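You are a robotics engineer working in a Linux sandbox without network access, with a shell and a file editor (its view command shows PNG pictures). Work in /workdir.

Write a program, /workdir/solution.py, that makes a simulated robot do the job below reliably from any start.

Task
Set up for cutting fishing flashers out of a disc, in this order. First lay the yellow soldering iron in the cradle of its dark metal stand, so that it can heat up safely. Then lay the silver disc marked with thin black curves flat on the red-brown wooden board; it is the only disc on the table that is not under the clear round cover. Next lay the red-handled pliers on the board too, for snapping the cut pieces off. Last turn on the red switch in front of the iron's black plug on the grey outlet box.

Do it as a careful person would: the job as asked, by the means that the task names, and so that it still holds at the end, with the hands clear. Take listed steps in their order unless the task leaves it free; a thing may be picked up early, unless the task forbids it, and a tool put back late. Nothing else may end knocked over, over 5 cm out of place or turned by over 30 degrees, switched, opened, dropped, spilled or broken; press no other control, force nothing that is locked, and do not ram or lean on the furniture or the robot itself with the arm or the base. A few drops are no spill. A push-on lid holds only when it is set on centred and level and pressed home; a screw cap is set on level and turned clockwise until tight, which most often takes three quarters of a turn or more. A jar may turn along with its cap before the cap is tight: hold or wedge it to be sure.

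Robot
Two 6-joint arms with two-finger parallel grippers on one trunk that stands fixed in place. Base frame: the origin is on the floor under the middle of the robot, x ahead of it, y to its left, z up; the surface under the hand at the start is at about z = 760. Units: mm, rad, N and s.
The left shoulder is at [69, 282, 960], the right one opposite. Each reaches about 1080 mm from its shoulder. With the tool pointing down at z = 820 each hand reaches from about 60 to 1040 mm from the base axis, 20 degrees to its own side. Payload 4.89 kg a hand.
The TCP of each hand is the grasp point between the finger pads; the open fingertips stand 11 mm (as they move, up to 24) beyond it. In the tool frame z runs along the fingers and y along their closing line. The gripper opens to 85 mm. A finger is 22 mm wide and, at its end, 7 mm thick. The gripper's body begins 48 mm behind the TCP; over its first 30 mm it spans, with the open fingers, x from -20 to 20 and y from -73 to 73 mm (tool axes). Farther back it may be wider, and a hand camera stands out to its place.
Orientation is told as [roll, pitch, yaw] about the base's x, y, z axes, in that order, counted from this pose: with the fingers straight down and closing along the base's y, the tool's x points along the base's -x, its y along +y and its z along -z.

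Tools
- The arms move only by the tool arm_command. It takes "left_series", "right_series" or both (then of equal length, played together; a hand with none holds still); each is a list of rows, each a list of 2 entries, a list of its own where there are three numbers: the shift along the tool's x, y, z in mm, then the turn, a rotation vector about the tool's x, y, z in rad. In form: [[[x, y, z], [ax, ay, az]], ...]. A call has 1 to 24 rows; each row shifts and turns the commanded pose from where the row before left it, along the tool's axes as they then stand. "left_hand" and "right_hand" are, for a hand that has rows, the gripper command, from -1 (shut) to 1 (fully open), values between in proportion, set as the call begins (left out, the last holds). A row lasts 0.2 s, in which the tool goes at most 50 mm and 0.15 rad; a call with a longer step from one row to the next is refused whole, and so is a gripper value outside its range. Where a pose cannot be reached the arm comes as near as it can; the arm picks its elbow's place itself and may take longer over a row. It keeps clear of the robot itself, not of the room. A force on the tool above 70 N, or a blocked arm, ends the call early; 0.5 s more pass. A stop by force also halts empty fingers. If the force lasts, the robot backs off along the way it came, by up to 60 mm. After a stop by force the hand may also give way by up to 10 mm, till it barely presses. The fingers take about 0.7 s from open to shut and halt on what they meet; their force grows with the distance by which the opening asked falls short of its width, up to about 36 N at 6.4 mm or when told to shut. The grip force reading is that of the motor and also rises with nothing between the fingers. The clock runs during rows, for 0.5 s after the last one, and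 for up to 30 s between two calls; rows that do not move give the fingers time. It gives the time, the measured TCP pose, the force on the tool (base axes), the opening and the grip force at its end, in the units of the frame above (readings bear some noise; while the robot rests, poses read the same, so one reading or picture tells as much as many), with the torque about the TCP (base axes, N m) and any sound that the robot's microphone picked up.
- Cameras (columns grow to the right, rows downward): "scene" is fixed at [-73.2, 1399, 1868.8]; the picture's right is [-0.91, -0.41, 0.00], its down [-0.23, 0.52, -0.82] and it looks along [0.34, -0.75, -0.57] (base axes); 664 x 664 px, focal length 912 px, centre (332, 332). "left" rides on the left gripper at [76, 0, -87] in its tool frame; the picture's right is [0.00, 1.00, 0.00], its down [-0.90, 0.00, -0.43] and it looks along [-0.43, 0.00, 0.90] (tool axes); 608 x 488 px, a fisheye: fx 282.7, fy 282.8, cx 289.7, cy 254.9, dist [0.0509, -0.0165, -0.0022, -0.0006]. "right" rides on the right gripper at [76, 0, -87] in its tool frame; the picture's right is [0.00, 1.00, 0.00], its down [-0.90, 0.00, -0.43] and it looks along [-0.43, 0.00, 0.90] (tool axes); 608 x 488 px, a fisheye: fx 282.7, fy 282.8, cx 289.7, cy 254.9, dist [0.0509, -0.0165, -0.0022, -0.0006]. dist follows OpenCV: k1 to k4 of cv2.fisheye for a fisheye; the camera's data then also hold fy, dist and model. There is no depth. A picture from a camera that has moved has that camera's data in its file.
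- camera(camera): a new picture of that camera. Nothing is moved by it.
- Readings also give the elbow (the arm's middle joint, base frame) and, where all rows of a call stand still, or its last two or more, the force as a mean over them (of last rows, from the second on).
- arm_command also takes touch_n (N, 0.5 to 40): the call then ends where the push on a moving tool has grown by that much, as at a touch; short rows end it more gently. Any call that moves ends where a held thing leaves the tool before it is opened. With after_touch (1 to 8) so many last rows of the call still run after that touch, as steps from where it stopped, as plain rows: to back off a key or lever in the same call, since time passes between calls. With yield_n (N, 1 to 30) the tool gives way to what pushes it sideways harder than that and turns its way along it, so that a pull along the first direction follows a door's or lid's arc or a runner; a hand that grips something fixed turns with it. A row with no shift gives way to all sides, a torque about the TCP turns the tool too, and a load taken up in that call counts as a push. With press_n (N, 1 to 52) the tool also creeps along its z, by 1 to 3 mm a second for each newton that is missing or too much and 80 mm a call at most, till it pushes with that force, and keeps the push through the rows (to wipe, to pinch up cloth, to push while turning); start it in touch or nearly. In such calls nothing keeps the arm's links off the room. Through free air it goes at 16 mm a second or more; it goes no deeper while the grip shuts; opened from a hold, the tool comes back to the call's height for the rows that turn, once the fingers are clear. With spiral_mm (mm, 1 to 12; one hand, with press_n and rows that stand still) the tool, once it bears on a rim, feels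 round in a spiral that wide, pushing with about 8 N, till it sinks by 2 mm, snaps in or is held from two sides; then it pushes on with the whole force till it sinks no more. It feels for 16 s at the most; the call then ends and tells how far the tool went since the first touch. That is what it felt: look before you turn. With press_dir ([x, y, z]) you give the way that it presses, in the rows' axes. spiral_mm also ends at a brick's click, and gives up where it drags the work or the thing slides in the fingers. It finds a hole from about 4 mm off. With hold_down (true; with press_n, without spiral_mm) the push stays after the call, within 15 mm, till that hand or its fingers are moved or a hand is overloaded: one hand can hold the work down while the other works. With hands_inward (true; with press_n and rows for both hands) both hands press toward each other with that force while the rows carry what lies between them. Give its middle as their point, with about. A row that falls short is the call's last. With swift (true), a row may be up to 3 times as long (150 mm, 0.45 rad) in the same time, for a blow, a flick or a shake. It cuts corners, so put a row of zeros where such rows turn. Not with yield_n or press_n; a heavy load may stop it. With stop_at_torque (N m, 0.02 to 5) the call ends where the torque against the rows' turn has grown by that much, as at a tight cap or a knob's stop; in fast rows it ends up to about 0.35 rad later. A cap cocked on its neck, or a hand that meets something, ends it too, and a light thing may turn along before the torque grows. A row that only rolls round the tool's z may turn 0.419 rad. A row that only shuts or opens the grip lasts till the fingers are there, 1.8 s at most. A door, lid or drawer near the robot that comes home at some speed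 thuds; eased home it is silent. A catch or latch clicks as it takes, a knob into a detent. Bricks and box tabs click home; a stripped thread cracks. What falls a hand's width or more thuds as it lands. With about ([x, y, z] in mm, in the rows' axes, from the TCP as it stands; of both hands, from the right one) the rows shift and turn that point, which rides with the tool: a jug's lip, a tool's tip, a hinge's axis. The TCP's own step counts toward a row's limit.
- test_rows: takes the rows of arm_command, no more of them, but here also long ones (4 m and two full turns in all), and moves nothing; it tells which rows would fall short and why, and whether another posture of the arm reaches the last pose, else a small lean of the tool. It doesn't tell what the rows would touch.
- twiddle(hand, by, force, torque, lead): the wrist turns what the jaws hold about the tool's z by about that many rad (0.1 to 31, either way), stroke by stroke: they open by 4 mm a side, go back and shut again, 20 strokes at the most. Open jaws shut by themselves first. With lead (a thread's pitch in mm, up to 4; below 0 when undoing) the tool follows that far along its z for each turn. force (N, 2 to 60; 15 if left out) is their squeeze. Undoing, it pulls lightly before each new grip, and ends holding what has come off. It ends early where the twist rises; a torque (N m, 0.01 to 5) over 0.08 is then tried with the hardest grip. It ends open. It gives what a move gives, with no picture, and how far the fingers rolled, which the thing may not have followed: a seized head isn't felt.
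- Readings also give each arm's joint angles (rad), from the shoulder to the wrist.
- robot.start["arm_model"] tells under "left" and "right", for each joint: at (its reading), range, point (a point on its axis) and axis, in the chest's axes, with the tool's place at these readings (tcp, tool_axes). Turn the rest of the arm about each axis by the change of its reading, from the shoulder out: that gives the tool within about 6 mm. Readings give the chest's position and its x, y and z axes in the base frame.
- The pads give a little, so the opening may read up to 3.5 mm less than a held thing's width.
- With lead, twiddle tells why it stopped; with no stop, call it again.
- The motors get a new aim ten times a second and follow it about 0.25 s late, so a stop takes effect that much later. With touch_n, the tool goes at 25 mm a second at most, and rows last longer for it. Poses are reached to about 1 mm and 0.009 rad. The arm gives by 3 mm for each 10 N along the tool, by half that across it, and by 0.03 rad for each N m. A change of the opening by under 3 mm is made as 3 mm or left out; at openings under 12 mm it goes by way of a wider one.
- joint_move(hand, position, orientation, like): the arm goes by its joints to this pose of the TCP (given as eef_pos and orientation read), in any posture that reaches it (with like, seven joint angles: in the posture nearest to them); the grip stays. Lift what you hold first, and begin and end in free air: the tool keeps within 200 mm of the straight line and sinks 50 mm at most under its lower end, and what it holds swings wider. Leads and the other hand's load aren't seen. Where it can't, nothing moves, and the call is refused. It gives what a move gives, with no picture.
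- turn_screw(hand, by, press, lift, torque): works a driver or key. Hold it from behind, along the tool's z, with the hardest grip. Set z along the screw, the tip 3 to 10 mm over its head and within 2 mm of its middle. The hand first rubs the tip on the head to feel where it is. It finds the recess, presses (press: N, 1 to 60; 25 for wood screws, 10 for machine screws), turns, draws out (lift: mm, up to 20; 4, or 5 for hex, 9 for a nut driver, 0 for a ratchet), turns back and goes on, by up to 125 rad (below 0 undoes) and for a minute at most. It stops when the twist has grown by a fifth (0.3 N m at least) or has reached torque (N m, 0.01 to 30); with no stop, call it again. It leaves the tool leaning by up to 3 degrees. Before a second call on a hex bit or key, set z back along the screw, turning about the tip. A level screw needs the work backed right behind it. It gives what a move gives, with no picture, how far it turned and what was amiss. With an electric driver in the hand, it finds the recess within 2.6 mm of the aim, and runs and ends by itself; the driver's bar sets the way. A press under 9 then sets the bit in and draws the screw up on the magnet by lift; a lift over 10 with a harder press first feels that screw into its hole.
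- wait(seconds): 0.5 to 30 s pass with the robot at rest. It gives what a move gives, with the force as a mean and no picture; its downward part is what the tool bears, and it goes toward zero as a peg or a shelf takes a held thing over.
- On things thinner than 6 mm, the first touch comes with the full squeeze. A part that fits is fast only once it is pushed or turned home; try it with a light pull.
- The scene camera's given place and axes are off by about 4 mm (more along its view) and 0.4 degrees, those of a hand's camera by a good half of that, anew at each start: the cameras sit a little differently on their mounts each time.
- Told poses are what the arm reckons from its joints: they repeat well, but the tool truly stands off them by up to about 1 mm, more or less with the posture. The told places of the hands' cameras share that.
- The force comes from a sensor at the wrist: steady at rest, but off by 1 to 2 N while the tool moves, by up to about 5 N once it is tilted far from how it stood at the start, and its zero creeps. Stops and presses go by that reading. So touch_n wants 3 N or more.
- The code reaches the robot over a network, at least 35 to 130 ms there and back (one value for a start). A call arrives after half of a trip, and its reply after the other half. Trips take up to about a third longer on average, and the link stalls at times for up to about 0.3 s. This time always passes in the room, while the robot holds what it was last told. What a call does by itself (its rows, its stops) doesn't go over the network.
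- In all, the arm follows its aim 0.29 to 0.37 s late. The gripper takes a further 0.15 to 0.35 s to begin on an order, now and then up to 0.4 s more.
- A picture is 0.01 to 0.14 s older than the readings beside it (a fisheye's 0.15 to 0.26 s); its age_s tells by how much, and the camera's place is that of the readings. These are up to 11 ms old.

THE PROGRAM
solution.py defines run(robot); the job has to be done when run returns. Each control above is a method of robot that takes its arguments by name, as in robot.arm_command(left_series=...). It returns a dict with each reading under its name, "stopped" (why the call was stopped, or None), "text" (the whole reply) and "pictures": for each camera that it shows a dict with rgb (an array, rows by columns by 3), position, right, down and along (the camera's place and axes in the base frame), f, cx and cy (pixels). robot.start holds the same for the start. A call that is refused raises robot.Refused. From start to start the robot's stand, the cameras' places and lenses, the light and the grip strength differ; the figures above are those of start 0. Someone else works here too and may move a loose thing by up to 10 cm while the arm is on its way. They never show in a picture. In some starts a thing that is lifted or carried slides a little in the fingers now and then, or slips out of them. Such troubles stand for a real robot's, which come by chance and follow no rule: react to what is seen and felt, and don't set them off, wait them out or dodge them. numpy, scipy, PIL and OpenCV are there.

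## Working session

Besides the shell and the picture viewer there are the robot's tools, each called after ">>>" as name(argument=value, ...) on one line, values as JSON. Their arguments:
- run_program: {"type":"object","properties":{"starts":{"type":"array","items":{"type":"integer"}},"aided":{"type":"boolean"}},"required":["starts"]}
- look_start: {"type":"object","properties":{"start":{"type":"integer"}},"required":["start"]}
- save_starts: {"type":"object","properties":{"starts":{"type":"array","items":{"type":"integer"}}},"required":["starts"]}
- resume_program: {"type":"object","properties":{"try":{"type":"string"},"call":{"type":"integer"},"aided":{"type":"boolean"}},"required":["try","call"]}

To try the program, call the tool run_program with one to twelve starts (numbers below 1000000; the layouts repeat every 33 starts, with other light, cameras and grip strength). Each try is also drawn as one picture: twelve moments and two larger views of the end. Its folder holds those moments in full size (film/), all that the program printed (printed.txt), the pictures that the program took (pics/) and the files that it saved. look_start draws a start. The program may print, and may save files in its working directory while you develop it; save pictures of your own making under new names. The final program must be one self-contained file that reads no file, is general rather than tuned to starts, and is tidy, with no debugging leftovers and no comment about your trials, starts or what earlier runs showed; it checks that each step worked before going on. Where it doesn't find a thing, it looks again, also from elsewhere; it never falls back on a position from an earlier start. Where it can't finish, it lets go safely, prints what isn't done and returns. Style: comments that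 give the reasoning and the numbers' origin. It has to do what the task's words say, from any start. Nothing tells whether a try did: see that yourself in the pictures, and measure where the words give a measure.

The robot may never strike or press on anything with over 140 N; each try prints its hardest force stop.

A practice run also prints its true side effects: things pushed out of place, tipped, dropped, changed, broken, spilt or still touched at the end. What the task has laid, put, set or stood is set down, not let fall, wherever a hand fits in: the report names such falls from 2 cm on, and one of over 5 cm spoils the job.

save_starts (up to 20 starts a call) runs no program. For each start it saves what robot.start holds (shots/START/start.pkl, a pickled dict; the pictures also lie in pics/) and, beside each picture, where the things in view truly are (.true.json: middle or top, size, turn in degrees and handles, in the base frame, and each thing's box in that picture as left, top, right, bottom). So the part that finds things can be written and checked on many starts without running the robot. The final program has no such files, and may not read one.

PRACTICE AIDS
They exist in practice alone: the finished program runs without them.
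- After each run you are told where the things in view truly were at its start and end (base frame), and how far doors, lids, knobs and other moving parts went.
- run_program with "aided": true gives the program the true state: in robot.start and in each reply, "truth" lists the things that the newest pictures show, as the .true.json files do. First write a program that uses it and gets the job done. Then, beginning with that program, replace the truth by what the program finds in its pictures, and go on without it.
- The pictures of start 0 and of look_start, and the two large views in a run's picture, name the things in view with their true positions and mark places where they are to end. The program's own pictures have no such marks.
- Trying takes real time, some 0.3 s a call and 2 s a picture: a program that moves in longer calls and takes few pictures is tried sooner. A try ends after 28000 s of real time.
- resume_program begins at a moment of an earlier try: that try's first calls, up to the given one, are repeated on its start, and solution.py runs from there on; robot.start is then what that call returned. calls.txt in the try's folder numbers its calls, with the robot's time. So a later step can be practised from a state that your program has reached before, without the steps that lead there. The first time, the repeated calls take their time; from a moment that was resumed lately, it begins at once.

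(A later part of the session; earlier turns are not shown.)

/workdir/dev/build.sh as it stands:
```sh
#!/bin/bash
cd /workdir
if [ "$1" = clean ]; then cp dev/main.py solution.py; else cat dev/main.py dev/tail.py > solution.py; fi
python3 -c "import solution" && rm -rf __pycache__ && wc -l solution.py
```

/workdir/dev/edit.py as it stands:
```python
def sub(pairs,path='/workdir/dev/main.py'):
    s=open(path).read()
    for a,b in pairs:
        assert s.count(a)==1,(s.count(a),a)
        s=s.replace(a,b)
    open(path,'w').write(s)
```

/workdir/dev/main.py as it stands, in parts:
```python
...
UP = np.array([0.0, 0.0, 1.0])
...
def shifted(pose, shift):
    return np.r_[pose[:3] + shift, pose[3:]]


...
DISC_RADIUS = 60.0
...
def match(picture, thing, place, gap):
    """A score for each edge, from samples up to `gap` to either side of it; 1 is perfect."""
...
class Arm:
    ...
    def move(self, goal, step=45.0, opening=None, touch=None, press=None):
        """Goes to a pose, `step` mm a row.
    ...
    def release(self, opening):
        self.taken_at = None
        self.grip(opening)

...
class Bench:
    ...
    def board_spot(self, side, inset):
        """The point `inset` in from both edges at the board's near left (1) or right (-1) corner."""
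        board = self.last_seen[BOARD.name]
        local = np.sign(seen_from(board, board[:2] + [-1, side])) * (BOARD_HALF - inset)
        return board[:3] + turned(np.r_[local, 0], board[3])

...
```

```bash
cd /workdir && python3 - <<'E'
import sys; sys.path.insert(0,'dev')
from edit import sub
sub([
("        arm.move(shifted(arm.pose, 17 * UP), step=8)\n","        arm.move(shifted(arm.pose, 17 * UP), step=8)  # 20 mm over the lid\n"),
("        spot = self.board_spot(1, 120)\n","        spot = self.board_spot(1, 2 * DISC_RADIUS)  # this leaves the board's right half for the pliers\n"),
("        yaw = -np.pi / 12\n","        yaw = -np.pi / 12  # sloped, the hand can point more nearly straight across\n"),
("""        # The near rim now rests on the lower finger, which lowers it and slides out from under it.
        arm.release(26)
""","""        # The near rim now rests on the lower finger, which lowers it, still 18 mm under it. The finger
        # then steepens and slides out, so that the rim runs down its end onto the board.
        arm.release(26)
"""),
("""        arm.move(shifted(arm.pose, 25 * UP), step=10)
        arm.move(shifted(on_rocker, -10 * UP)""","""        # A rocker that has gone over clicks, and at a second touch this end is found 4 mm lower.
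        arm.move(shifted(arm.pose, 25 * UP), step=10)
        arm.move(shifted(on_rocker, -10 * UP)"""),
("""        trial = place.copy()
        trial[free] += change * scale
        return -match(picture, thing, trial, gap).mean()
""","""        moved = place.copy()
        moved[free] += change * scale
        return -match(picture, thing, moved, gap).mean()
"""),
])
E
dev/build.sh clean; cp dev/main.py dev/main_v6.py; awk 'length>120' solution.py; cmp solution.py dev/main.py && echo clean
```

```text
940 solution.py
clean
```

>>> run_program(starts=[109,110,111,112,113,114,115,116,117,118,119,120])

```text
start 109: the program ran to its end; ended at 280 s after 141 calls; force stops 0; side effects: none; picture: runs/032_start109/film.png
truly, at the start (base frame, mm): soldering iron middle [712.0, 103.0, 782.0], turned -90.0 degrees; iron stand cradle top [500.0, -10.0, 784.0], turned -90.0 degrees; marked disc middle [410.0, 270.0, 847.0], turned -90.0 degrees; teak board middle [700.0, 335.0, 766.0], turned -90.0 degrees; pliers middle [623.0, -393.0, 768.0], turned -72.0 degrees; first outlet switch middle [751.0, -247.0, 802.0], turned to -14.0 degrees (shut -14.0, open 14.0); dusty carbon filter middle [919.0, 310.0, 854.0], turned -90.0 degrees; brass wool middle [605.0, -215.0, 785.0], turned -70.0 degrees; fume fan switch middle [960.0, 270.0, 916.0], turned to -14.0 degrees (shut -14.0, open 14.0); tip cleaner pot middle [605.0, -215.0, 779.0], turned -70.0 degrees; fume fan middle [948.0, 310.0, 835.0], turned -90.0 degrees; second outlet switch middle [751.0, -350.0, 802.0], turned to -14.0 degrees (shut -14.0, open 14.0); bead jar lid middle [410.0, 270.0, 839.0], turned -90.0 degrees; soldering iron plug middle [825.0, -247.0, 827.0], turned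 -90.0 degrees; fume fan plug middle [825.0, -350.0, 827.0], turned -90.0 degrees; bead jar middle [410.0, 270.0, 801.0], turned -90.0 degrees
truly, at the end (base frame, mm): soldering iron middle [500.0, -19.0, 801.0], turned -90.0 degrees; iron stand cradle top [500.0, -10.0, 784.0], turned -90.0 degrees; marked disc middle [667.0, 405.0, 773.0], turned -75.0 degrees; teak board middle [700.0, 335.0, 766.0], turned -90.0 degrees; pliers middle [650.0, 245.0, 780.0], turned -135.0 degrees; first outlet switch middle [753.0, -247.0, 802.0], turned to 14.0 degrees (shut -14.0, open 14.0); bead jar lid middle [410.0, 270.0, 839.0], turned -90.0 degrees; bead jar middle [410.0, 270.0, 801.0], turned -90.0 degrees; steel dish middle [615.0, 650.0, 771.0], turned -87.0 degrees; pierced flasher leaf middle [616.0, 650.0, 765.0], turned -85.0 degrees; third outlet switch middle [751.0, -453.0, 802.0], turned to -14.0 degrees (shut -14.0, open 14.0); brass wool middle [605.0, -215.0, 785.0], turned -70.0 degrees; tip cleaner pot middle [605.0, -215.0, 779.0], turned -70.0 degrees; second outlet switch middle [751.0, -350.0, 802.0], turned to -14.0 degrees (shut -14.0, open 14.0)
truly, parts that move: first outlet switch turns from -14 (shut) to 14 (open) degrees: -14 at the start, -14 to 14 on the way, 14 at the end; fume fan switch turns from -14 (shut) to 14 (open) degrees: -14 at the start, -14 to -14 on the way, -14 at the end; second outlet switch turns from -14 (shut) to 14 (open) degrees: -14 at the start, -14 to -14 on the way, -14 at the end; third outlet switch turns from -14 (shut) to 14 (open) degrees: -14 at the start, -14 to -14 on the way, -14 at the end
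All done.

start 110: the program ran to its end; ended at 245 s after 132 calls; force stops 0; side effects: none; picture: runs/032_start110/film.png
truly, at the start (base frame, mm): soldering iron middle [662.0, 103.0, 782.0], turned -90.0 degrees; iron stand cradle top [450.0, -10.0, 784.0], turned -90.0 degrees; marked disc middle [360.0, 270.0, 847.0], turned -90.0 degrees; teak board middle [650.0, 335.0, 766.0], turned -90.0 degrees; pliers middle [573.0, -393.0, 768.0], turned -72.0 degrees; first outlet switch middle [701.0, -247.0, 802.0], turned to -14.0 degrees (shut -14.0, open 14.0); brass wool middle [555.0, -215.0, 785.0], turned -70.0 degrees; second outlet switch middle [701.0, -350.0, 802.0], turned to -14.0 degrees (shut -14.0, open 14.0); dusty carbon filter middle [869.0, 310.0, 854.0], turned -90.0 degrees; tip cleaner pot middle [555.0, -215.0, 779.0], turned -70.0 degrees; fume fan switch middle [910.0, 270.0, 916.0], turned to -14.0 degrees (shut -14.0, open 14.0); soldering iron plug middle [775.0, -247.0, 827.0], turned -90.0 degrees; fume fan plug middle [775.0, -350.0, 827.0], turned -90.0 degrees; fume fan middle [898.0, 310.0, 835.0], turned -90.0 degrees; third outlet switch middle [701.0, -453.0, 802.0], turned to -14.0 degrees (shut -14.0, open 14.0); bead jar lid middle [360.0, 270.0, 839.0], turned -90.0 degrees
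truly, at the end (base frame, mm): soldering iron middle [450.0, -20.0, 801.0], turned -90.0 degrees; iron stand cradle top [450.0, -10.0, 784.0], turned -90.0 degrees; marked disc middle [617.0, 408.0, 773.0], turned -75.0 degrees; teak board middle [650.0, 335.0, 766.0], turned -90.0 degrees; pliers middle [597.0, 241.0, 780.0], turned -134.0 degrees; first outlet switch middle [703.0, -247.0, 802.0], turned to 14.0 degrees (shut -14.0, open 14.0); bead jar lid middle [360.0, 270.0, 839.0], turned -90.0 degrees; bead jar middle [360.0, 270.0, 801.0], turned -90.0 degrees; steel dish middle [565.0, 650.0, 771.0], turned -87.0 degrees; pierced flasher leaf middle [566.0, 650.0, 765.0], turned -85.0 degrees; third outlet switch middle [701.0, -453.0, 802.0], turned to -14.0 degrees (shut -14.0, open 14.0); second outlet switch middle [701.0, -350.0, 802.0], turned to -14.0 degrees (shut -14.0, open 14.0); brass wool middle [555.0, -215.0, 785.0], turned -70.0 degrees; tip cleaner pot middle [555.0, -215.0, 779.0], turned -70.0 degrees; spindle cover middle [715.0, 635.0, 788.0], turned -90.0 degrees; red scrap tray middle [370.0, 800.0, 771.0], turned -90.0 degrees
truly, parts that move: first outlet switch turns from -14 (shut) to 14 (open) degrees: -14 at the start, -14 to 14 on the way, 14 at the end; second outlet switch turns from -14 (shut) to 14 (open) degrees: -14 at the start, -14 to -14 on the way, -14 at the end; fume fan switch turns from -14 (shut) to 14 (open) degrees: -14 at the start, -14 to -14 on the way, -14 at the end; third outlet switch turns from -14 (shut) to 14 (open) degrees: -14 at the start, -14 to -14 on the way, -14 at the end
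All done.

start 111: the program ran to its end; ended at 221 s after 114 calls; force stops 0; side effects: none; picture: runs/032_start111/film.png
truly, at the start (base frame, mm): soldering iron middle [762.0, 3.0, 782.0], turned -90.0 degrees; iron stand cradle top [550.0, -110.0, 784.0], turned -90.0 degrees; marked disc middle [460.0, 170.0, 847.0], turned -90.0 degrees; teak board middle [750.0, 235.0, 766.0], turned -90.0 degrees; pliers middle [673.0, -493.0, 768.0], turned -72.0 degrees; first outlet switch middle [801.0, -347.0, 802.0], turned to -14.0 degrees (shut -14.0, open 14.0); bead jar lid middle [460.0, 170.0, 839.0], turned -90.0 degrees; brass wool middle [655.0, -315.0, 785.0], turned -70.0 degrees; tip cleaner pot middle [655.0, -315.0, 779.0], turned -70.0 degrees; bead jar middle [460.0, 170.0, 801.0], turned -90.0 degrees; iron stand middle [550.0, -100.0, 787.0], turned -90.0 degrees; second outlet switch middle [801.0, -450.0, 802.0], turned to -14.0 degrees (shut -14.0, open 14.0); soldering iron plug middle [875.0, -347.0, 827.0], turned -90.0 degrees; fume fan plug middle [875.0, -450.0, 827.0], turned -90.0 degrees
truly, at the end (base frame, mm): soldering iron middle [550.0, -119.0, 800.0], turned -90.0 degrees; iron stand cradle top [550.0, -110.0, 784.0], turned -90.0 degrees; marked disc middle [715.0, 303.0, 773.0], turned -75.0 degrees; teak board middle [750.0, 235.0, 766.0], turned -90.0 degrees; pliers middle [698.0, 142.0, 780.0], turned -135.0 degrees; first outlet switch middle [803.0, -347.0, 802.0], turned to 14.0 degrees (shut -14.0, open 14.0); bead jar lid middle [460.0, 170.0, 839.0], turned -90.0 degrees; steel dish middle [665.0, 550.0, 771.0], turned -87.0 degrees; pierced flasher leaf middle [666.0, 550.0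, 765.0], turned -85.0 degrees; brass wool middle [655.0, -315.0, 785.0], turned -70.0 degrees; tip cleaner pot middle [655.0, -315.0, 779.0], turned -70.0 degrees; bead jar middle [460.0, 170.0, 801.0], turned -90.0 degrees; rough flasher leaf middle [665.0, 684.0, 761.0], turned -70.0 degrees
truly, parts that move: first outlet switch turns from -14 (shut) to 14 (open) degrees: -14 at the start, -14 to 14 on the way, 14 at the end; second outlet switch turns from -14 (shut) to 14 (open) degrees: -14 at the start, -14 to -14 on the way, -14 at the end; fume fan switch turns from -14 (shut) to 14 (open) degrees: -14 at the start, -14 to -14 on the way, -14 at the end; right tackle box latch turns from 0 (shut) to 80 (open) degrees: -0 at the start, -0 to -0 on the way, -0 at the end; third outlet switch turns from -14 (shut) to 14 (open) degrees: -14 at the start, -14 to -14 on the way, -14 at the end
All done.

start 112: the program ran to its end; ended at 365 s after 166 calls; force stops 0; side effects: none; picture: runs/032_start112/film.png
truly, at the start (base frame, mm): soldering iron middle [812.0, 53.0, 782.0], turned -90.0 degrees; iron stand cradle top [600.0, -60.0, 784.0], turned -90.0 degrees; marked disc middle [510.0, 220.0, 847.0], turned -90.0 degrees; teak board middle [800.0, 285.0, 766.0], turned -90.0 degrees; pliers middle [723.0, -443.0, 768.0], turned -72.0 degrees; first outlet switch middle [851.0, -297.0, 802.0], turned to -14.0 degrees (shut -14.0, open 14.0); bead jar lid middle [510.0, 220.0, 839.0], turned -90.0 degrees; bead jar middle [510.0, 220.0, 801.0], turned -90.0 degrees; brass wool middle [705.0, -265.0, 785.0], turned -70.0 degrees; tip cleaner pot middle [705.0, -265.0, 779.0], turned -70.0 degrees; second outlet switch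 middle [851.0, -400.0, 802.0], turned to -14.0 degrees (shut -14.0, open 14.0); iron stand middle [600.0, -50.0, 787.0], turned -90.0 degrees; soldering iron plug middle [925.0, -297.0, 827.0], turned -90.0 degrees; third outlet switch middle [851.0, -503.0, 802.0], turned to -14.0 degrees (shut -14.0, open 14.0); fume fan plug middle [925.0, -400.0, 827.0], turned -90.0 degrees; dusty carbon filter middle [1019.0, 260.0, 854.0], turned -90.0 degrees
truly, at the end (base frame, mm): soldering iron middle [600.0, -66.0, 801.0], turned -90.0 degrees; iron stand cradle top [600.0, -60.0, 784.0], turned -90.0 degrees; marked disc middle [767.0, 358.0, 773.0], turned -75.0 degrees; teak board middle [800.0, 285.0, 766.0], turned -90.0 degrees; pliers middle [754.0, 197.0, 780.0], turned -135.0 degrees; first outlet switch middle [853.0, -297.0, 802.0], turned to 14.0 degrees (shut -14.0, open 14.0); bead jar lid middle [510.0, 220.0, 839.0], turned -90.0 degrees; bead jar middle [510.0, 220.0, 801.0], turned -90.0 degrees; spoilt leaf middle [503.0, 750.0, 765.0], turned -82.0 degrees; red scrap tray middle [520.0, 750.0, 771.0], turned -90.0 degrees; spoilt leaf middle [539.0, 750.0, 765.0], turned 103.0 degrees; steel dish middle [715.0, 600.0, 771.0], turned -87.0 degrees; pierced flasher leaf middle [716.0, 600.0, 765.0], turned -85.0 degrees; brass wool middle [705.0, -265.0, 785.0], turned -70.0 degrees
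truly, parts that move: first outlet switch turns from -14 (shut) to 14 (open) degrees: -14 at the start, -14 to 14 on the way, 14 at the end; second outlet switch turns from -14 (shut) to 14 (open) degrees: -14 at the start, -14 to -14 on the way, -14 at the end; third outlet switch turns from -14 (shut) to 14 (open) degrees: -14 at the start, -14 to -14 on the way, -14 at the end; fume fan switch turns from -14 (shut) to 14 (open) degrees: -14 at the start, -14 to -14 on the way, -14 at the end; right tackle box latch turns from 0 (shut) to 80 (open) degrees: -0 at the start, -0 to -0 on the way, -0 at the end
Setback while trying to lay the iron in its stand: it slipped out of the fingers.
Setback while trying to lay the pliers on the board: it slipped out of the fingers.
All done.

start 113: the program ran to its end; ended at 233 s after 117 calls; force stops 0; side effects: none; picture: runs/032_start113/film.png
truly, at the start (base frame, mm): soldering iron middle [762.0, 53.0, 782.0], turned -90.0 degrees; iron stand cradle top [550.0, -60.0, 784.0], turned -90.0 degrees; marked disc middle [460.0, 220.0, 847.0], turned -90.0 degrees; teak board middle [750.0, 285.0, 766.0], turned -90.0 degrees; pliers middle [673.0, -443.0, 768.0], turned -72.0 degrees; first outlet switch middle [801.0, -297.0, 802.0], turned to -14.0 degrees (shut -14.0, open 14.0); bead jar lid middle [460.0, 220.0, 839.0], turned -90.0 degrees; brass wool middle [655.0, -265.0, 785.0], turned -70.0 degrees; tip cleaner pot middle [655.0, -265.0, 779.0], turned -70.0 degrees; bead jar middle [460.0, 220.0, 801.0], turned -90.0 degrees; iron stand middle [550.0, -50.0, 787.0], turned -90.0 degrees; second outlet switch middle [801.0, -400.0, 802.0], turned to -14.0 degrees (shut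 -14.0, open 14.0); soldering iron plug middle [875.0, -297.0, 827.0], turned -90.0 degrees; fume fan plug middle [875.0, -400.0, 827.0], turned -90.0 degrees
truly, at the end (base frame, mm): soldering iron middle [551.0, -67.0, 801.0], turned -89.0 degrees; iron stand cradle top [550.0, -60.0, 784.0], turned -90.0 degrees; marked disc middle [718.0, 357.0, 773.0], turned -75.0 degrees; teak board middle [750.0, 285.0, 766.0], turned -90.0 degrees; pliers middle [703.0, 194.0, 780.0], turned -133.0 degrees; first outlet switch middle [803.0, -297.0, 802.0], turned to 14.0 degrees (shut -14.0, open 14.0); bead jar lid middle [460.0, 220.0, 839.0], turned -90.0 degrees; bead jar middle [460.0, 220.0, 801.0], turned -90.0 degrees; steel dish middle [665.0, 600.0, 771.0], turned -87.0 degrees; pierced flasher leaf middle [666.0, 600.0, 765.0], turned -85.0 degrees; brass wool middle [655.0, -265.0, 785.0], turned -70.0 degrees; tip cleaner pot middle [655.0, -265.0, 779.0], turned -70.0 degrees
truly, parts that move: first outlet switch turns from -14 (shut) to 14 (open) degrees: -14 at the start, -14 to 14 on the way, 14 at the end; second outlet switch turns from -14 (shut) to 14 (open) degrees: -14 at the start, -14 to -14 on the way, -14 at the end; fume fan switch turns from -14 (shut) to 14 (open) degrees: -14 at the start, -14 to -14 on the way, -14 at the end; right tackle box latch turns from 0 (shut) to 80 (open) degrees: -0 at the start, -0 to -0 on the way, -0 at the end; third outlet switch turns from -14 (shut) to 14 (open) degrees: -14 at the start, -14 to -14 on the way, -14 at the end
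All done.

start 114: the program ran to its end; ended at 559 s after 241 calls; force stops 0; side effects: none; picture: runs/032_start114/film.png
truly, at the start (base frame, mm): soldering iron middle [712.0, 203.0, 782.0], turned -90.0 degrees; iron stand cradle top [500.0, 90.0, 784.0], turned -90.0 degrees; marked disc middle [410.0, 370.0, 847.0], turned -90.0 degrees; teak board middle [700.0, 435.0, 766.0], turned -90.0 degrees; pliers middle [623.0, -293.0, 768.0], turned -72.0 degrees; first outlet switch middle [751.0, -147.0, 802.0], turned to -14.0 degrees (shut -14.0, open 14.0); bead jar lid middle [410.0, 370.0, 839.0], turned -90.0 degrees; bead jar middle [410.0, 370.0, 801.0], turned -90.0 degrees; brass wool middle [605.0, -115.0, 785.0], turned -70.0 degrees; tip cleaner pot middle [605.0, -115.0, 779.0], turned -70.0 degrees; iron stand middle [500.0, 100.0, 787.0], turned -90.0 degrees; soldering iron plug middle [825.0, -147.0, 827.0], turned -90.0 degrees; second outlet switch middle [751.0, -250.0, 802.0], turned to -14.0 degrees (shut -14.0, open 14.0); fume fan plug middle [825.0, -250.0, 827.0], turned -90.0 degrees; dusty carbon filter middle [919.0, 410.0, 854.0], turned -90.0 degrees; third outlet switch middle [751.0, -353.0, 802.0], turned to -14.0 degrees (shut -14.0, open 14.0)
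truly, at the end (base frame, mm): soldering iron middle [500.0, 80.0, 801.0], turned -90.0 degrees; iron stand cradle top [500.0, 90.0, 784.0], turned -90.0 degrees; marked disc middle [669.0, 506.0, 773.0], turned -75.0 degrees; teak board middle [700.0, 435.0, 766.0], turned -90.0 degrees; pliers middle [649.0, 345.0, 780.0], turned -135.0 degrees; first outlet switch middle [753.0, -147.0, 802.0], turned to 14.0 degrees (shut -14.0, open 14.0); bead jar lid middle [410.0, 370.0, 839.0], turned -90.0 degrees; bead jar middle [410.0, 370.0, 801.0], turned -90.0 degrees; rinse bowl middle [676.0, -770.0, 901.0], turned -90.0 degrees; third outlet switch middle [751.0, -353.0, 802.0], turned to -14.0 degrees (shut -14.0, open 14.0); steel dish middle [615.0, 750.0, 771.0], turned -87.0 degrees; pierced flasher leaf middle [616.0, 750.0, 765.0], turned -85.0 degrees
truly, parts that move: first outlet switch turns from -14 (shut) to 14 (open) degrees: -14 at the start, -14 to 14 on the way, 14 at the end; second outlet switch turns from -14 (shut) to 14 (open) degrees: -14 at the start, -14 to -14 on the way, -14 at the end; third outlet switch turns from -14 (shut) to 14 (open) degrees: -14 at the start, -14 to -14 on the way, -14 at the end; fume fan switch turns from -14 (shut) to 14 (open) degrees: -14 at the start, -14 to -14 on the way, -14 at the end; right tackle box latch turns from 0 (shut) to 80 (open) degrees: -0 at the start, -0 to -0 on the way, -0 at the end; glass cleaner bottle trigger turns from 0 (shut) to 20 (open) degrees: -0 at the start, -0 to -0 on the way, -0 at the end
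Setback while trying to lay the pliers on the board: it slipped out of the fingers.
Setback while trying to lay the pliers on the board: it slipped out of the fingers.
Setback while trying to lay the pliers on the board: it slipped out of the fingers.
Setback while trying to lay the pliers on the board: it slipped out of the fingers.
Setback while trying to lay the pliers on the board: it slipped out of the fingers.
All done.

start 115: the program ran to its end; ended at 375 s after 168 calls; force stops 0; side effects: none; picture: runs/032_start115/film.png
truly, at the start (base frame, mm): soldering iron middle [712.0, 53.0, 782.0], turned -90.0 degrees; iron stand cradle top [500.0, -60.0, 784.0], turned -90.0 degrees; marked disc middle [410.0, 220.0, 847.0], turned -90.0 degrees; teak board middle [700.0, 285.0, 766.0], turned -90.0 degrees; pliers middle [623.0, -443.0, 768.0], turned -72.0 degrees; first outlet switch middle [751.0, -297.0, 802.0], turned to -14.0 degrees (shut -14.0, open 14.0); bead jar lid middle [410.0, 220.0, 839.0], turned -90.0 degrees; bead jar middle [410.0, 220.0, 801.0], turned -90.0 degrees; iron stand middle [500.0, -50.0, 787.0], turned -90.0 degrees; brass wool middle [605.0, -265.0, 785.0], turned -70.0 degrees; tip cleaner pot middle [605.0, -265.0, 779.0], turned -70.0 degrees; second outlet switch middle [751.0, -400.0, 802.0], turned to -14.0 degrees (shut -14.0, open 14.0); soldering iron plug middle [825.0, -297.0, 827.0], turned -90.0 degrees; fume fan plug middle [825.0, -400.0, 827.0], turned -90.0 degrees; third outlet switch middle [751.0, -503.0, 802.0], turned to -14.0 degrees (shut -14.0, open 14.0); dusty carbon filter middle [919.0, 260.0, 854.0], turned -90.0 degrees
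truly, at the end (base frame, mm): soldering iron middle [500.0, -67.0, 801.0], turned -90.0 degrees; iron stand cradle top [500.0, -60.0, 784.0], turned -90.0 degrees; marked disc middle [668.0, 358.0, 773.0], turned -75.0 degrees; teak board middle [700.0, 285.0, 766.0], turned -90.0 degrees; pliers middle [644.0, 193.0, 780.0], turned -135.0 degrees; first outlet switch middle [753.0, -297.0, 802.0], turned to 14.0 degrees (shut -14.0, open 14.0); bead jar lid middle [410.0, 220.0, 839.0], turned -90.0 degrees; steel dish middle [615.0, 600.0, 771.0], turned -87.0 degrees; bead jar middle [410.0, 220.0, 801.0], turned -90.0 degrees; pierced flasher leaf middle [616.0, 600.0, 765.0], turned -85.0 degrees; brass wool middle [605.0, -265.0, 785.0], turned -71.0 degrees; red scrap tray middle [420.0, 750.0, 771.0], turned -90.0 degrees; tip cleaner pot middle [605.0, -265.0, 779.0], turned -70.0 degrees; third outlet switch middle [751.0, -503.0, 802.0], turned to -14.0 degrees (shut -14.0, open 14.0); second outlet switch middle [751.0, -400.0, 802.0], turned to -14.0 degrees (shut -14.0, open 14.0); rough flasher leaf middle [615.0, 734.0, 761.0], turned -70.0 degrees
truly, parts that move: first outlet switch turns from -14 (shut) to 14 (open) degrees: -14 at the start, -14 to 14 on the way, 14 at the end; second outlet switch turns from -14 (shut) to 14 (open) degrees: -14 at the start, -14 to -14 on the way, -14 at the end; third outlet switch turns from -14 (shut) to 14 (open) degrees: -14 at the start, -14 to -14 on the way, -14 at the end; fume fan switch turns from -14 (shut) to 14 (open) degrees: -14 at the start, -14 to -14 on the way, -14 at the end; right tackle box latch turns from 0 (shut) to 80 (open) degrees: -0 at the start, -0 to -0 on the way, -0 at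 the end
Setback while trying to lay the pliers on the board: it slipped out of the fingers.
Setback while trying to lay the pliers on the board: it slipped out of the fingers.
All done.

start 116: the program ran to its end; ended at 417 s after 207 calls; force stops 0; side effects: none; picture: runs/032_start116/film.png
truly, at the start (base frame, mm): soldering iron middle [762.0, 153.0, 782.0], turned -90.0 degrees; iron stand cradle top [550.0, 40.0, 784.0], turned -90.0 degrees; marked disc middle [460.0, 320.0, 847.0], turned -90.0 degrees; teak board middle [750.0, 385.0, 766.0], turned -90.0 degrees; pliers middle [673.0, -343.0, 768.0], turned -72.0 degrees; first outlet switch middle [801.0, -197.0, 802.0], turned to -14.0 degrees (shut -14.0, open 14.0); brass wool middle [655.0, -165.0, 785.0], turned -70.0 degrees; tip cleaner pot middle [655.0, -165.0, 779.0], turned -70.0 degrees; bead jar lid middle [460.0, 320.0, 839.0], turned -90.0 degrees; bead jar middle [460.0, 320.0, 801.0], turned -90.0 degrees; second outlet switch middle [801.0, -300.0, 802.0], turned to -14.0 degrees (shut -14.0, open 14.0); soldering iron plug middle [875.0, -197.0, 827.0], turned -90.0 degrees; iron stand middle [550.0, 50.0, 787.0], turned -90.0 degrees; fume fan plug middle [875.0, -300.0, 827.0], turned -90.0 degrees; third outlet switch middle [801.0, -403.0, 802.0], turned to -14.0 degrees (shut -14.0, open 14.0); soldering iron cord middle [943.0, -62.0, 784.0]
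truly, at the end (base frame, mm): soldering iron middle [550.0, 27.0, 800.0], turned -90.0 degrees; iron stand cradle top [550.0, 40.0, 784.0], turned -90.0 degrees; marked disc middle [716.0, 452.0, 773.0], turned -74.0 degrees; teak board middle [750.0, 385.0, 766.0], turned -90.0 degrees; pliers middle [709.0, 284.0, 780.0], turned -135.0 degrees; first outlet switch middle [803.0, -197.0, 802.0], turned to 14.0 degrees (shut -14.0, open 14.0); bead jar lid middle [460.0, 320.0, 839.0], turned -90.0 degrees; bead jar middle [460.0, 320.0, 801.0], turned -90.0 degrees; steel dish middle [665.0, 700.0, 771.0], turned -87.0 degrees; pierced flasher leaf middle [666.0, 700.0, 765.0], turned -85.0 degrees
truly, parts that move: first outlet switch turns from -14 (shut) to 14 (open) degrees: -14 at the start, -14 to 14 on the way, 14 at the end; second outlet switch turns from -14 (shut) to 14 (open) degrees: -14 at the start, -14 to -14 on the way, -14 at the end; third outlet switch turns from -14 (shut) to 14 (open) degrees: -14 at the start, -14 to -14 on the way, -14 at the end; fume fan switch turns from -14 (shut) to 14 (open) degrees: -14 at the start, -14 to -14 on the way, -14 at the end
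Setback while trying to lay the pliers on the board: it slipped out of the fingers.
Setback while trying to lay the pliers on the board: it slipped out of the fingers.
Setback while trying to lay the pliers on the board: it slipped out of the fingers.
All done.

start 117: the program ran to its end; ended at 378 s after 169 calls; force stops 0; side effects: none; picture: runs/032_start117/film.png
truly, at the start (base frame, mm): soldering iron middle [712.0, 153.0, 782.0], turned -90.0 degrees; iron stand cradle top [500.0, 40.0, 784.0], turned -90.0 degrees; marked disc middle [410.0, 320.0, 847.0], turned -90.0 degrees; teak board middle [700.0, 385.0, 766.0], turned -90.0 degrees; pliers middle [623.0, -343.0, 768.0], turned -72.0 degrees; first outlet switch middle [751.0, -197.0, 802.0], turned to -14.0 degrees (shut -14.0, open 14.0); brass wool middle [605.0, -165.0, 785.0], turned -70.0 degrees; tip cleaner pot middle [605.0, -165.0, 779.0], turned -70.0 degrees; second outlet switch middle [751.0, -300.0, 802.0], turned to -14.0 degrees (shut -14.0, open 14.0); bead jar lid middle [410.0, 320.0, 839.0], turned -90.0 degrees; soldering iron plug middle [825.0, -197.0, 827.0], turned -90.0 degrees; fume fan plug middle [825.0, -300.0, 827.0], turned -90.0 degrees; bead jar middle [410.0, 320.0, 801.0], turned -90.0 degrees; third outlet switch middle [751.0, -403.0, 802.0], turned to -14.0 degrees (shut -14.0, open 14.0); dusty carbon filter middle [919.0, 360.0, 854.0], turned -90.0 degrees; fume fan switch middle [960.0, 320.0, 916.0], turned to -14.0 degrees (shut -14.0, open 14.0)
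truly, at the end (base frame, mm): soldering iron middle [501.0, 34.0, 801.0], turned -90.0 degrees; iron stand cradle top [501.0, 39.0, 784.0], turned -90.0 degrees; marked disc middle [669.0, 454.0, 773.0], turned -74.0 degrees; teak board middle [700.0, 385.0, 766.0], turned -90.0 degrees; pliers middle [657.0, 298.0, 780.0], turned 40.0 degrees; bead jar lid middle [410.0, 320.0, 839.0], turned -90.0 degrees; bead jar middle [410.0, 320.0, 801.0], turned -90.0 degrees; steel dish middle [615.0, 700.0, 771.0], turned -87.0 degrees; pierced flasher leaf middle [616.0, 700.0, 765.0], turned -85.0 degrees; third outlet switch middle [751.0, -403.0, 802.0], turned to -14.0 degrees (shut -14.0, open 14.0)
truly, parts that move: first outlet switch turns from -14 (shut) to 14 (open) degrees: -14 at the start, -14 to 14 on the way, 14 at the end; second outlet switch turns from -14 (shut) to 14 (open) degrees: -14 at the start, -14 to -14 on the way, -14 at the end; third outlet switch turns from -14 (shut) to 14 (open) degrees: -14 at the start, -14 to -14 on the way, -14 at the end; fume fan switch turns from -14 (shut) to 14 (open) degrees: -14 at the start, -14 to -14 on the way, -14 at the end
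Setback while trying to lay the pliers on the board: it slipped out of the fingers.
All done.

start 118: the program ran to its end; ended at 234 s after 113 calls; force stops 0; side effects: none; picture: runs/032_start118/film.png
truly, at the start (base frame, mm): soldering iron middle [762.0, 103.0, 782.0], turned -90.0 degrees; iron stand cradle top [550.0, -10.0, 784.0], turned -90.0 degrees; marked disc middle [460.0, 270.0, 847.0], turned -90.0 degrees; teak board middle [750.0, 335.0, 766.0], turned -90.0 degrees; pliers middle [673.0, -393.0, 768.0], turned -72.0 degrees; first outlet switch middle [801.0, -247.0, 802.0], turned to -14.0 degrees (shut -14.0, open 14.0); bead jar lid middle [460.0, 270.0, 839.0], turned -90.0 degrees; brass wool middle [655.0, -215.0, 785.0], turned -70.0 degrees; tip cleaner pot middle [655.0, -215.0, 779.0], turned -70.0 degrees; bead jar middle [460.0, 270.0, 801.0], turned -90.0 degrees; iron stand middle [550.0, 0.0, 787.0], turned -90.0 degrees; dusty carbon filter middle [969.0, 310.0, 854.0], turned -90.0 degrees; fume fan switch middle [1010.0, 270.0, 916.0], turned to -14.0 degrees (shut -14.0, open 14.0); second outlet switch middle [801.0, -350.0, 802.0], turned to -14.0 degrees (shut -14.0, open 14.0); soldering iron plug middle [875.0, -247.0, 827.0], turned -90.0 degrees; fume fan middle [998.0, 310.0, 835.0], turned -90.0 degrees
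truly, at the end (base frame, mm): soldering iron middle [550.0, -18.0, 801.0], turned -90.0 degrees; iron stand cradle top [550.0, -10.0, 784.0], turned -90.0 degrees; marked disc middle [716.0, 408.0, 773.0], turned -75.0 degrees; teak board middle [750.0, 335.0, 766.0], turned -90.0 degrees; pliers middle [696.0, 243.0, 780.0], turned -136.0 degrees; first outlet switch middle [803.0, -247.0, 802.0], turned to 14.0 degrees (shut -14.0, open 14.0); bead jar lid middle [460.0, 270.0, 839.0], turned -90.0 degrees; bead jar middle [460.0, 270.0, 801.0], turned -90.0 degrees; steel dish middle [665.0, 650.0, 771.0], turned -87.0 degrees; pierced flasher leaf middle [666.0, 650.0, 765.0], turned -85.0 degrees; spoilt leaf middle [453.0, 800.0, 765.0], turned -82.0 degrees; red scrap tray middle [470.0, 800.0, 771.0], turned -90.0 degrees; spoilt leaf middle [489.0, 800.0, 765.0], turned 103.0 degrees; brass wool middle [655.0, -215.0, 785.0], turned -70.0 degrees; tip cleaner pot middle [655.0, -215.0, 779.0], turned -70.0 degrees
truly, parts that move: first outlet switch turns from -14 (shut) to 14 (open) degrees: -14 at the start, -14 to 14 on the way, 14 at the end; fume fan switch turns from -14 (shut) to 14 (open) degrees: -14 at the start, -14 to -14 on the way, -14 at the end; second outlet switch turns from -14 (shut) to 14 (open) degrees: -14 at the start, -14 to -14 on the way, -14 at the end; right tackle box latch turns from 0 (shut) to 80 (open) degrees: -0 at the start, -0 to -0 on the way, -0 at the end; third outlet switch turns from -14 (shut) to 14 (open) degrees: -14 at the start, -14 to -14 on the way, -14 at the end
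All done.

start 119: the program ran to its end; ended at 349 s after 199 calls; force stops 0; side effects: none; picture: runs/032_start119/film.png
truly, at the start (base frame, mm): soldering iron middle [812.0, 53.0, 782.0], turned -90.0 degrees; iron stand cradle top [600.0, -60.0, 784.0], turned -90.0 degrees; marked disc middle [510.0, 220.0, 847.0], turned -90.0 degrees; teak board middle [800.0, 285.0, 766.0], turned -90.0 degrees; pliers middle [723.0, -443.0, 768.0], turned -72.0 degrees; first outlet switch middle [851.0, -297.0, 802.0], turned to -14.0 degrees (shut -14.0, open 14.0); bead jar lid middle [510.0, 220.0, 839.0], turned -90.0 degrees; bead jar middle [510.0, 220.0, 801.0], turned -90.0 degrees; brass wool middle [705.0, -265.0, 785.0], turned -70.0 degrees; tip cleaner pot middle [705.0, -265.0, 779.0], turned -70.0 degrees; iron stand middle [600.0, -50.0, 787.0], turned -90.0 degrees; second outlet switch middle [851.0, -400.0, 802.0], turned to -14.0 degrees (shut -14.0, open 14.0); soldering iron plug middle [925.0, -297.0, 827.0], turned -90.0 degrees; fume fan plug middle [925.0, -400.0, 827.0], turned -90.0 degrees; third outlet switch middle [851.0, -503.0, 802.0], turned to -14.0 degrees (shut -14.0, open 14.0)
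truly, at the end (base frame, mm): soldering iron middle [600.0, -69.0, 801.0], turned -90.0 degrees; iron stand cradle top [600.0, -60.0, 784.0], turned -90.0 degrees; marked disc middle [768.0, 356.0, 773.0], turned -75.0 degrees; teak board middle [800.0, 285.0, 766.0], turned -90.0 degrees; pliers middle [748.0, 196.0, 780.0], turned -135.0 degrees; first outlet switch middle [853.0, -297.0, 802.0], turned to 14.0 degrees (shut -14.0, open 14.0); bead jar lid middle [510.0, 220.0, 839.0], turned -90.0 degrees; bead jar middle [510.0, 220.0, 801.0], turned -90.0 degrees; steel dish middle [715.0, 600.0, 771.0], turned -87.0 degrees; pierced flasher leaf middle [716.0, 600.0, 765.0], turned -85.0 degrees; brass wool middle [706.0, -265.0, 785.0], turned -71.0 degrees
truly, parts that move: first outlet switch turns from -14 (shut) to 14 (open) degrees: -14 at the start, -14 to 14 on the way, 14 at the end; second outlet switch turns from -14 (shut) to 14 (open) degrees: -14 at the start, -14 to -14 on the way, -14 at the end; third outlet switch turns from -14 (shut) to 14 (open) degrees: -14 at the start, -14 to -14 on the way, -14 at the end; fume fan switch turns from -14 (shut) to 14 (open) degrees: -14 at the start, -14 to -14 on the way, -14 at the end; right tackle box latch turns from 0 (shut) to 80 (open) degrees: -0 at the start, -0 to -0 on the way, -0 at the end
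Setback while trying to lay the iron in its stand: it slipped out of the fingers.
Setback while trying to lay the iron in its stand: it slipped out of the fingers.
Setback while trying to lay the iron in its stand: it slipped out of the fingers.
All done.

start 120: the program ran to its end; ended at 243 s after 122 calls; force stops 0; side effects: none; picture: runs/032_start120/film.png
truly, at the start (base frame, mm): soldering iron middle [762.0, 53.0, 782.0], turned -90.0 degrees; iron stand cradle top [550.0, -60.0, 784.0], turned -90.0 degrees; marked disc middle [460.0, 220.0, 847.0], turned -90.0 degrees; teak board middle [750.0, 285.0, 766.0], turned -90.0 degrees; pliers middle [673.0, -443.0, 768.0], turned -72.0 degrees; first outlet switch middle [801.0, -297.0, 802.0], turned to -14.0 degrees (shut -14.0, open 14.0); second outlet switch middle [801.0, -400.0, 802.0], turned to -14.0 degrees (shut -14.0, open 14.0); soldering iron plug middle [875.0, -297.0, 827.0], turned -90.0 degrees; brass wool middle [655.0, -265.0, 785.0], turned -70.0 degrees; fume fan plug middle [875.0, -400.0, 827.0], turned -90.0 degrees; bead jar lid middle [460.0, 220.0, 839.0], turned -90.0 degrees; tip cleaner pot middle [655.0, -265.0, 779.0], turned -70.0 degrees; third outlet switch middle [801.0, -503.0, 802.0], turned to -14.0 degrees (shut -14.0, open 14.0); bead jar middle [460.0, 220.0, 801.0], turned -90.0 degrees; iron stand middle [550.0, -50.0, 787.0], turned -90.0 degrees; soldering iron cord middle [943.0, -162.0, 784.0]
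truly, at the end (base frame, mm): soldering iron middle [550.0, -67.0, 801.0], turned -90.0 degrees; iron stand cradle top [550.0, -60.0, 784.0], turned -90.0 degrees; marked disc middle [716.0, 357.0, 773.0], turned -75.0 degrees; teak board middle [750.0, 285.0, 766.0], turned -90.0 degrees; pliers middle [695.0, 189.0, 780.0], turned -133.0 degrees; first outlet switch middle [803.0, -297.0, 802.0], turned to 14.0 degrees (shut -14.0, open 14.0); bead jar lid middle [460.0, 220.0, 839.0], turned -90.0 degrees; bead jar middle [460.0, 220.0, 801.0], turned -90.0 degrees; steel dish middle [665.0, 600.0, 771.0], turned -87.0 degrees; pierced flasher leaf middle [666.0, 600.0, 765.0], turned -85.0 degrees; brass wool middle [655.0, -265.0, 785.0], turned -70.0 degrees; tip cleaner pot middle [655.0, -265.0, 779.0], turned -70.0 degrees
truly, parts that move: first outlet switch turns from -14 (shut) to 14 (open) degrees: -14 at the start, -14 to 14 on the way, 14 at the end; second outlet switch turns from -14 (shut) to 14 (open) degrees: -14 at the start, -14 to -14 on the way, -14 at the end; third outlet switch turns from -14 (shut) to 14 (open) degrees: -14 at the start, -14 to -14 on the way, -14 at the end; fume fan switch turns from -14 (shut) to 14 (open) degrees: -14 at the start, -14 to -14 on the way, -14 at the end
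All done.
```

```bash
cd /workdir && cmp solution.py dev/main.py && echo "solution = clean main"; cat runs/032_start114/printed.txt; grep -n "ATTEMPTS" solution.py; ls runs | tail -3
```

```text
solution = clean main
Setback while trying to lay the pliers on the board: it slipped out of the fingers.
Setback while trying to lay the pliers on the board: it slipped out of the fingers.
Setback while trying to lay the pliers on the board: it slipped out of the fingers.
Setback while trying to lay the pliers on the board: it slipped out of the fingers.
Setback while trying to lay the pliers on the board: it slipped out of the fingers.
All done.
31:ATTEMPTS = 6
911:    for attempts_left in range(ATTEMPTS, -1, -1):
032_start118
032_start119
032_start120
```

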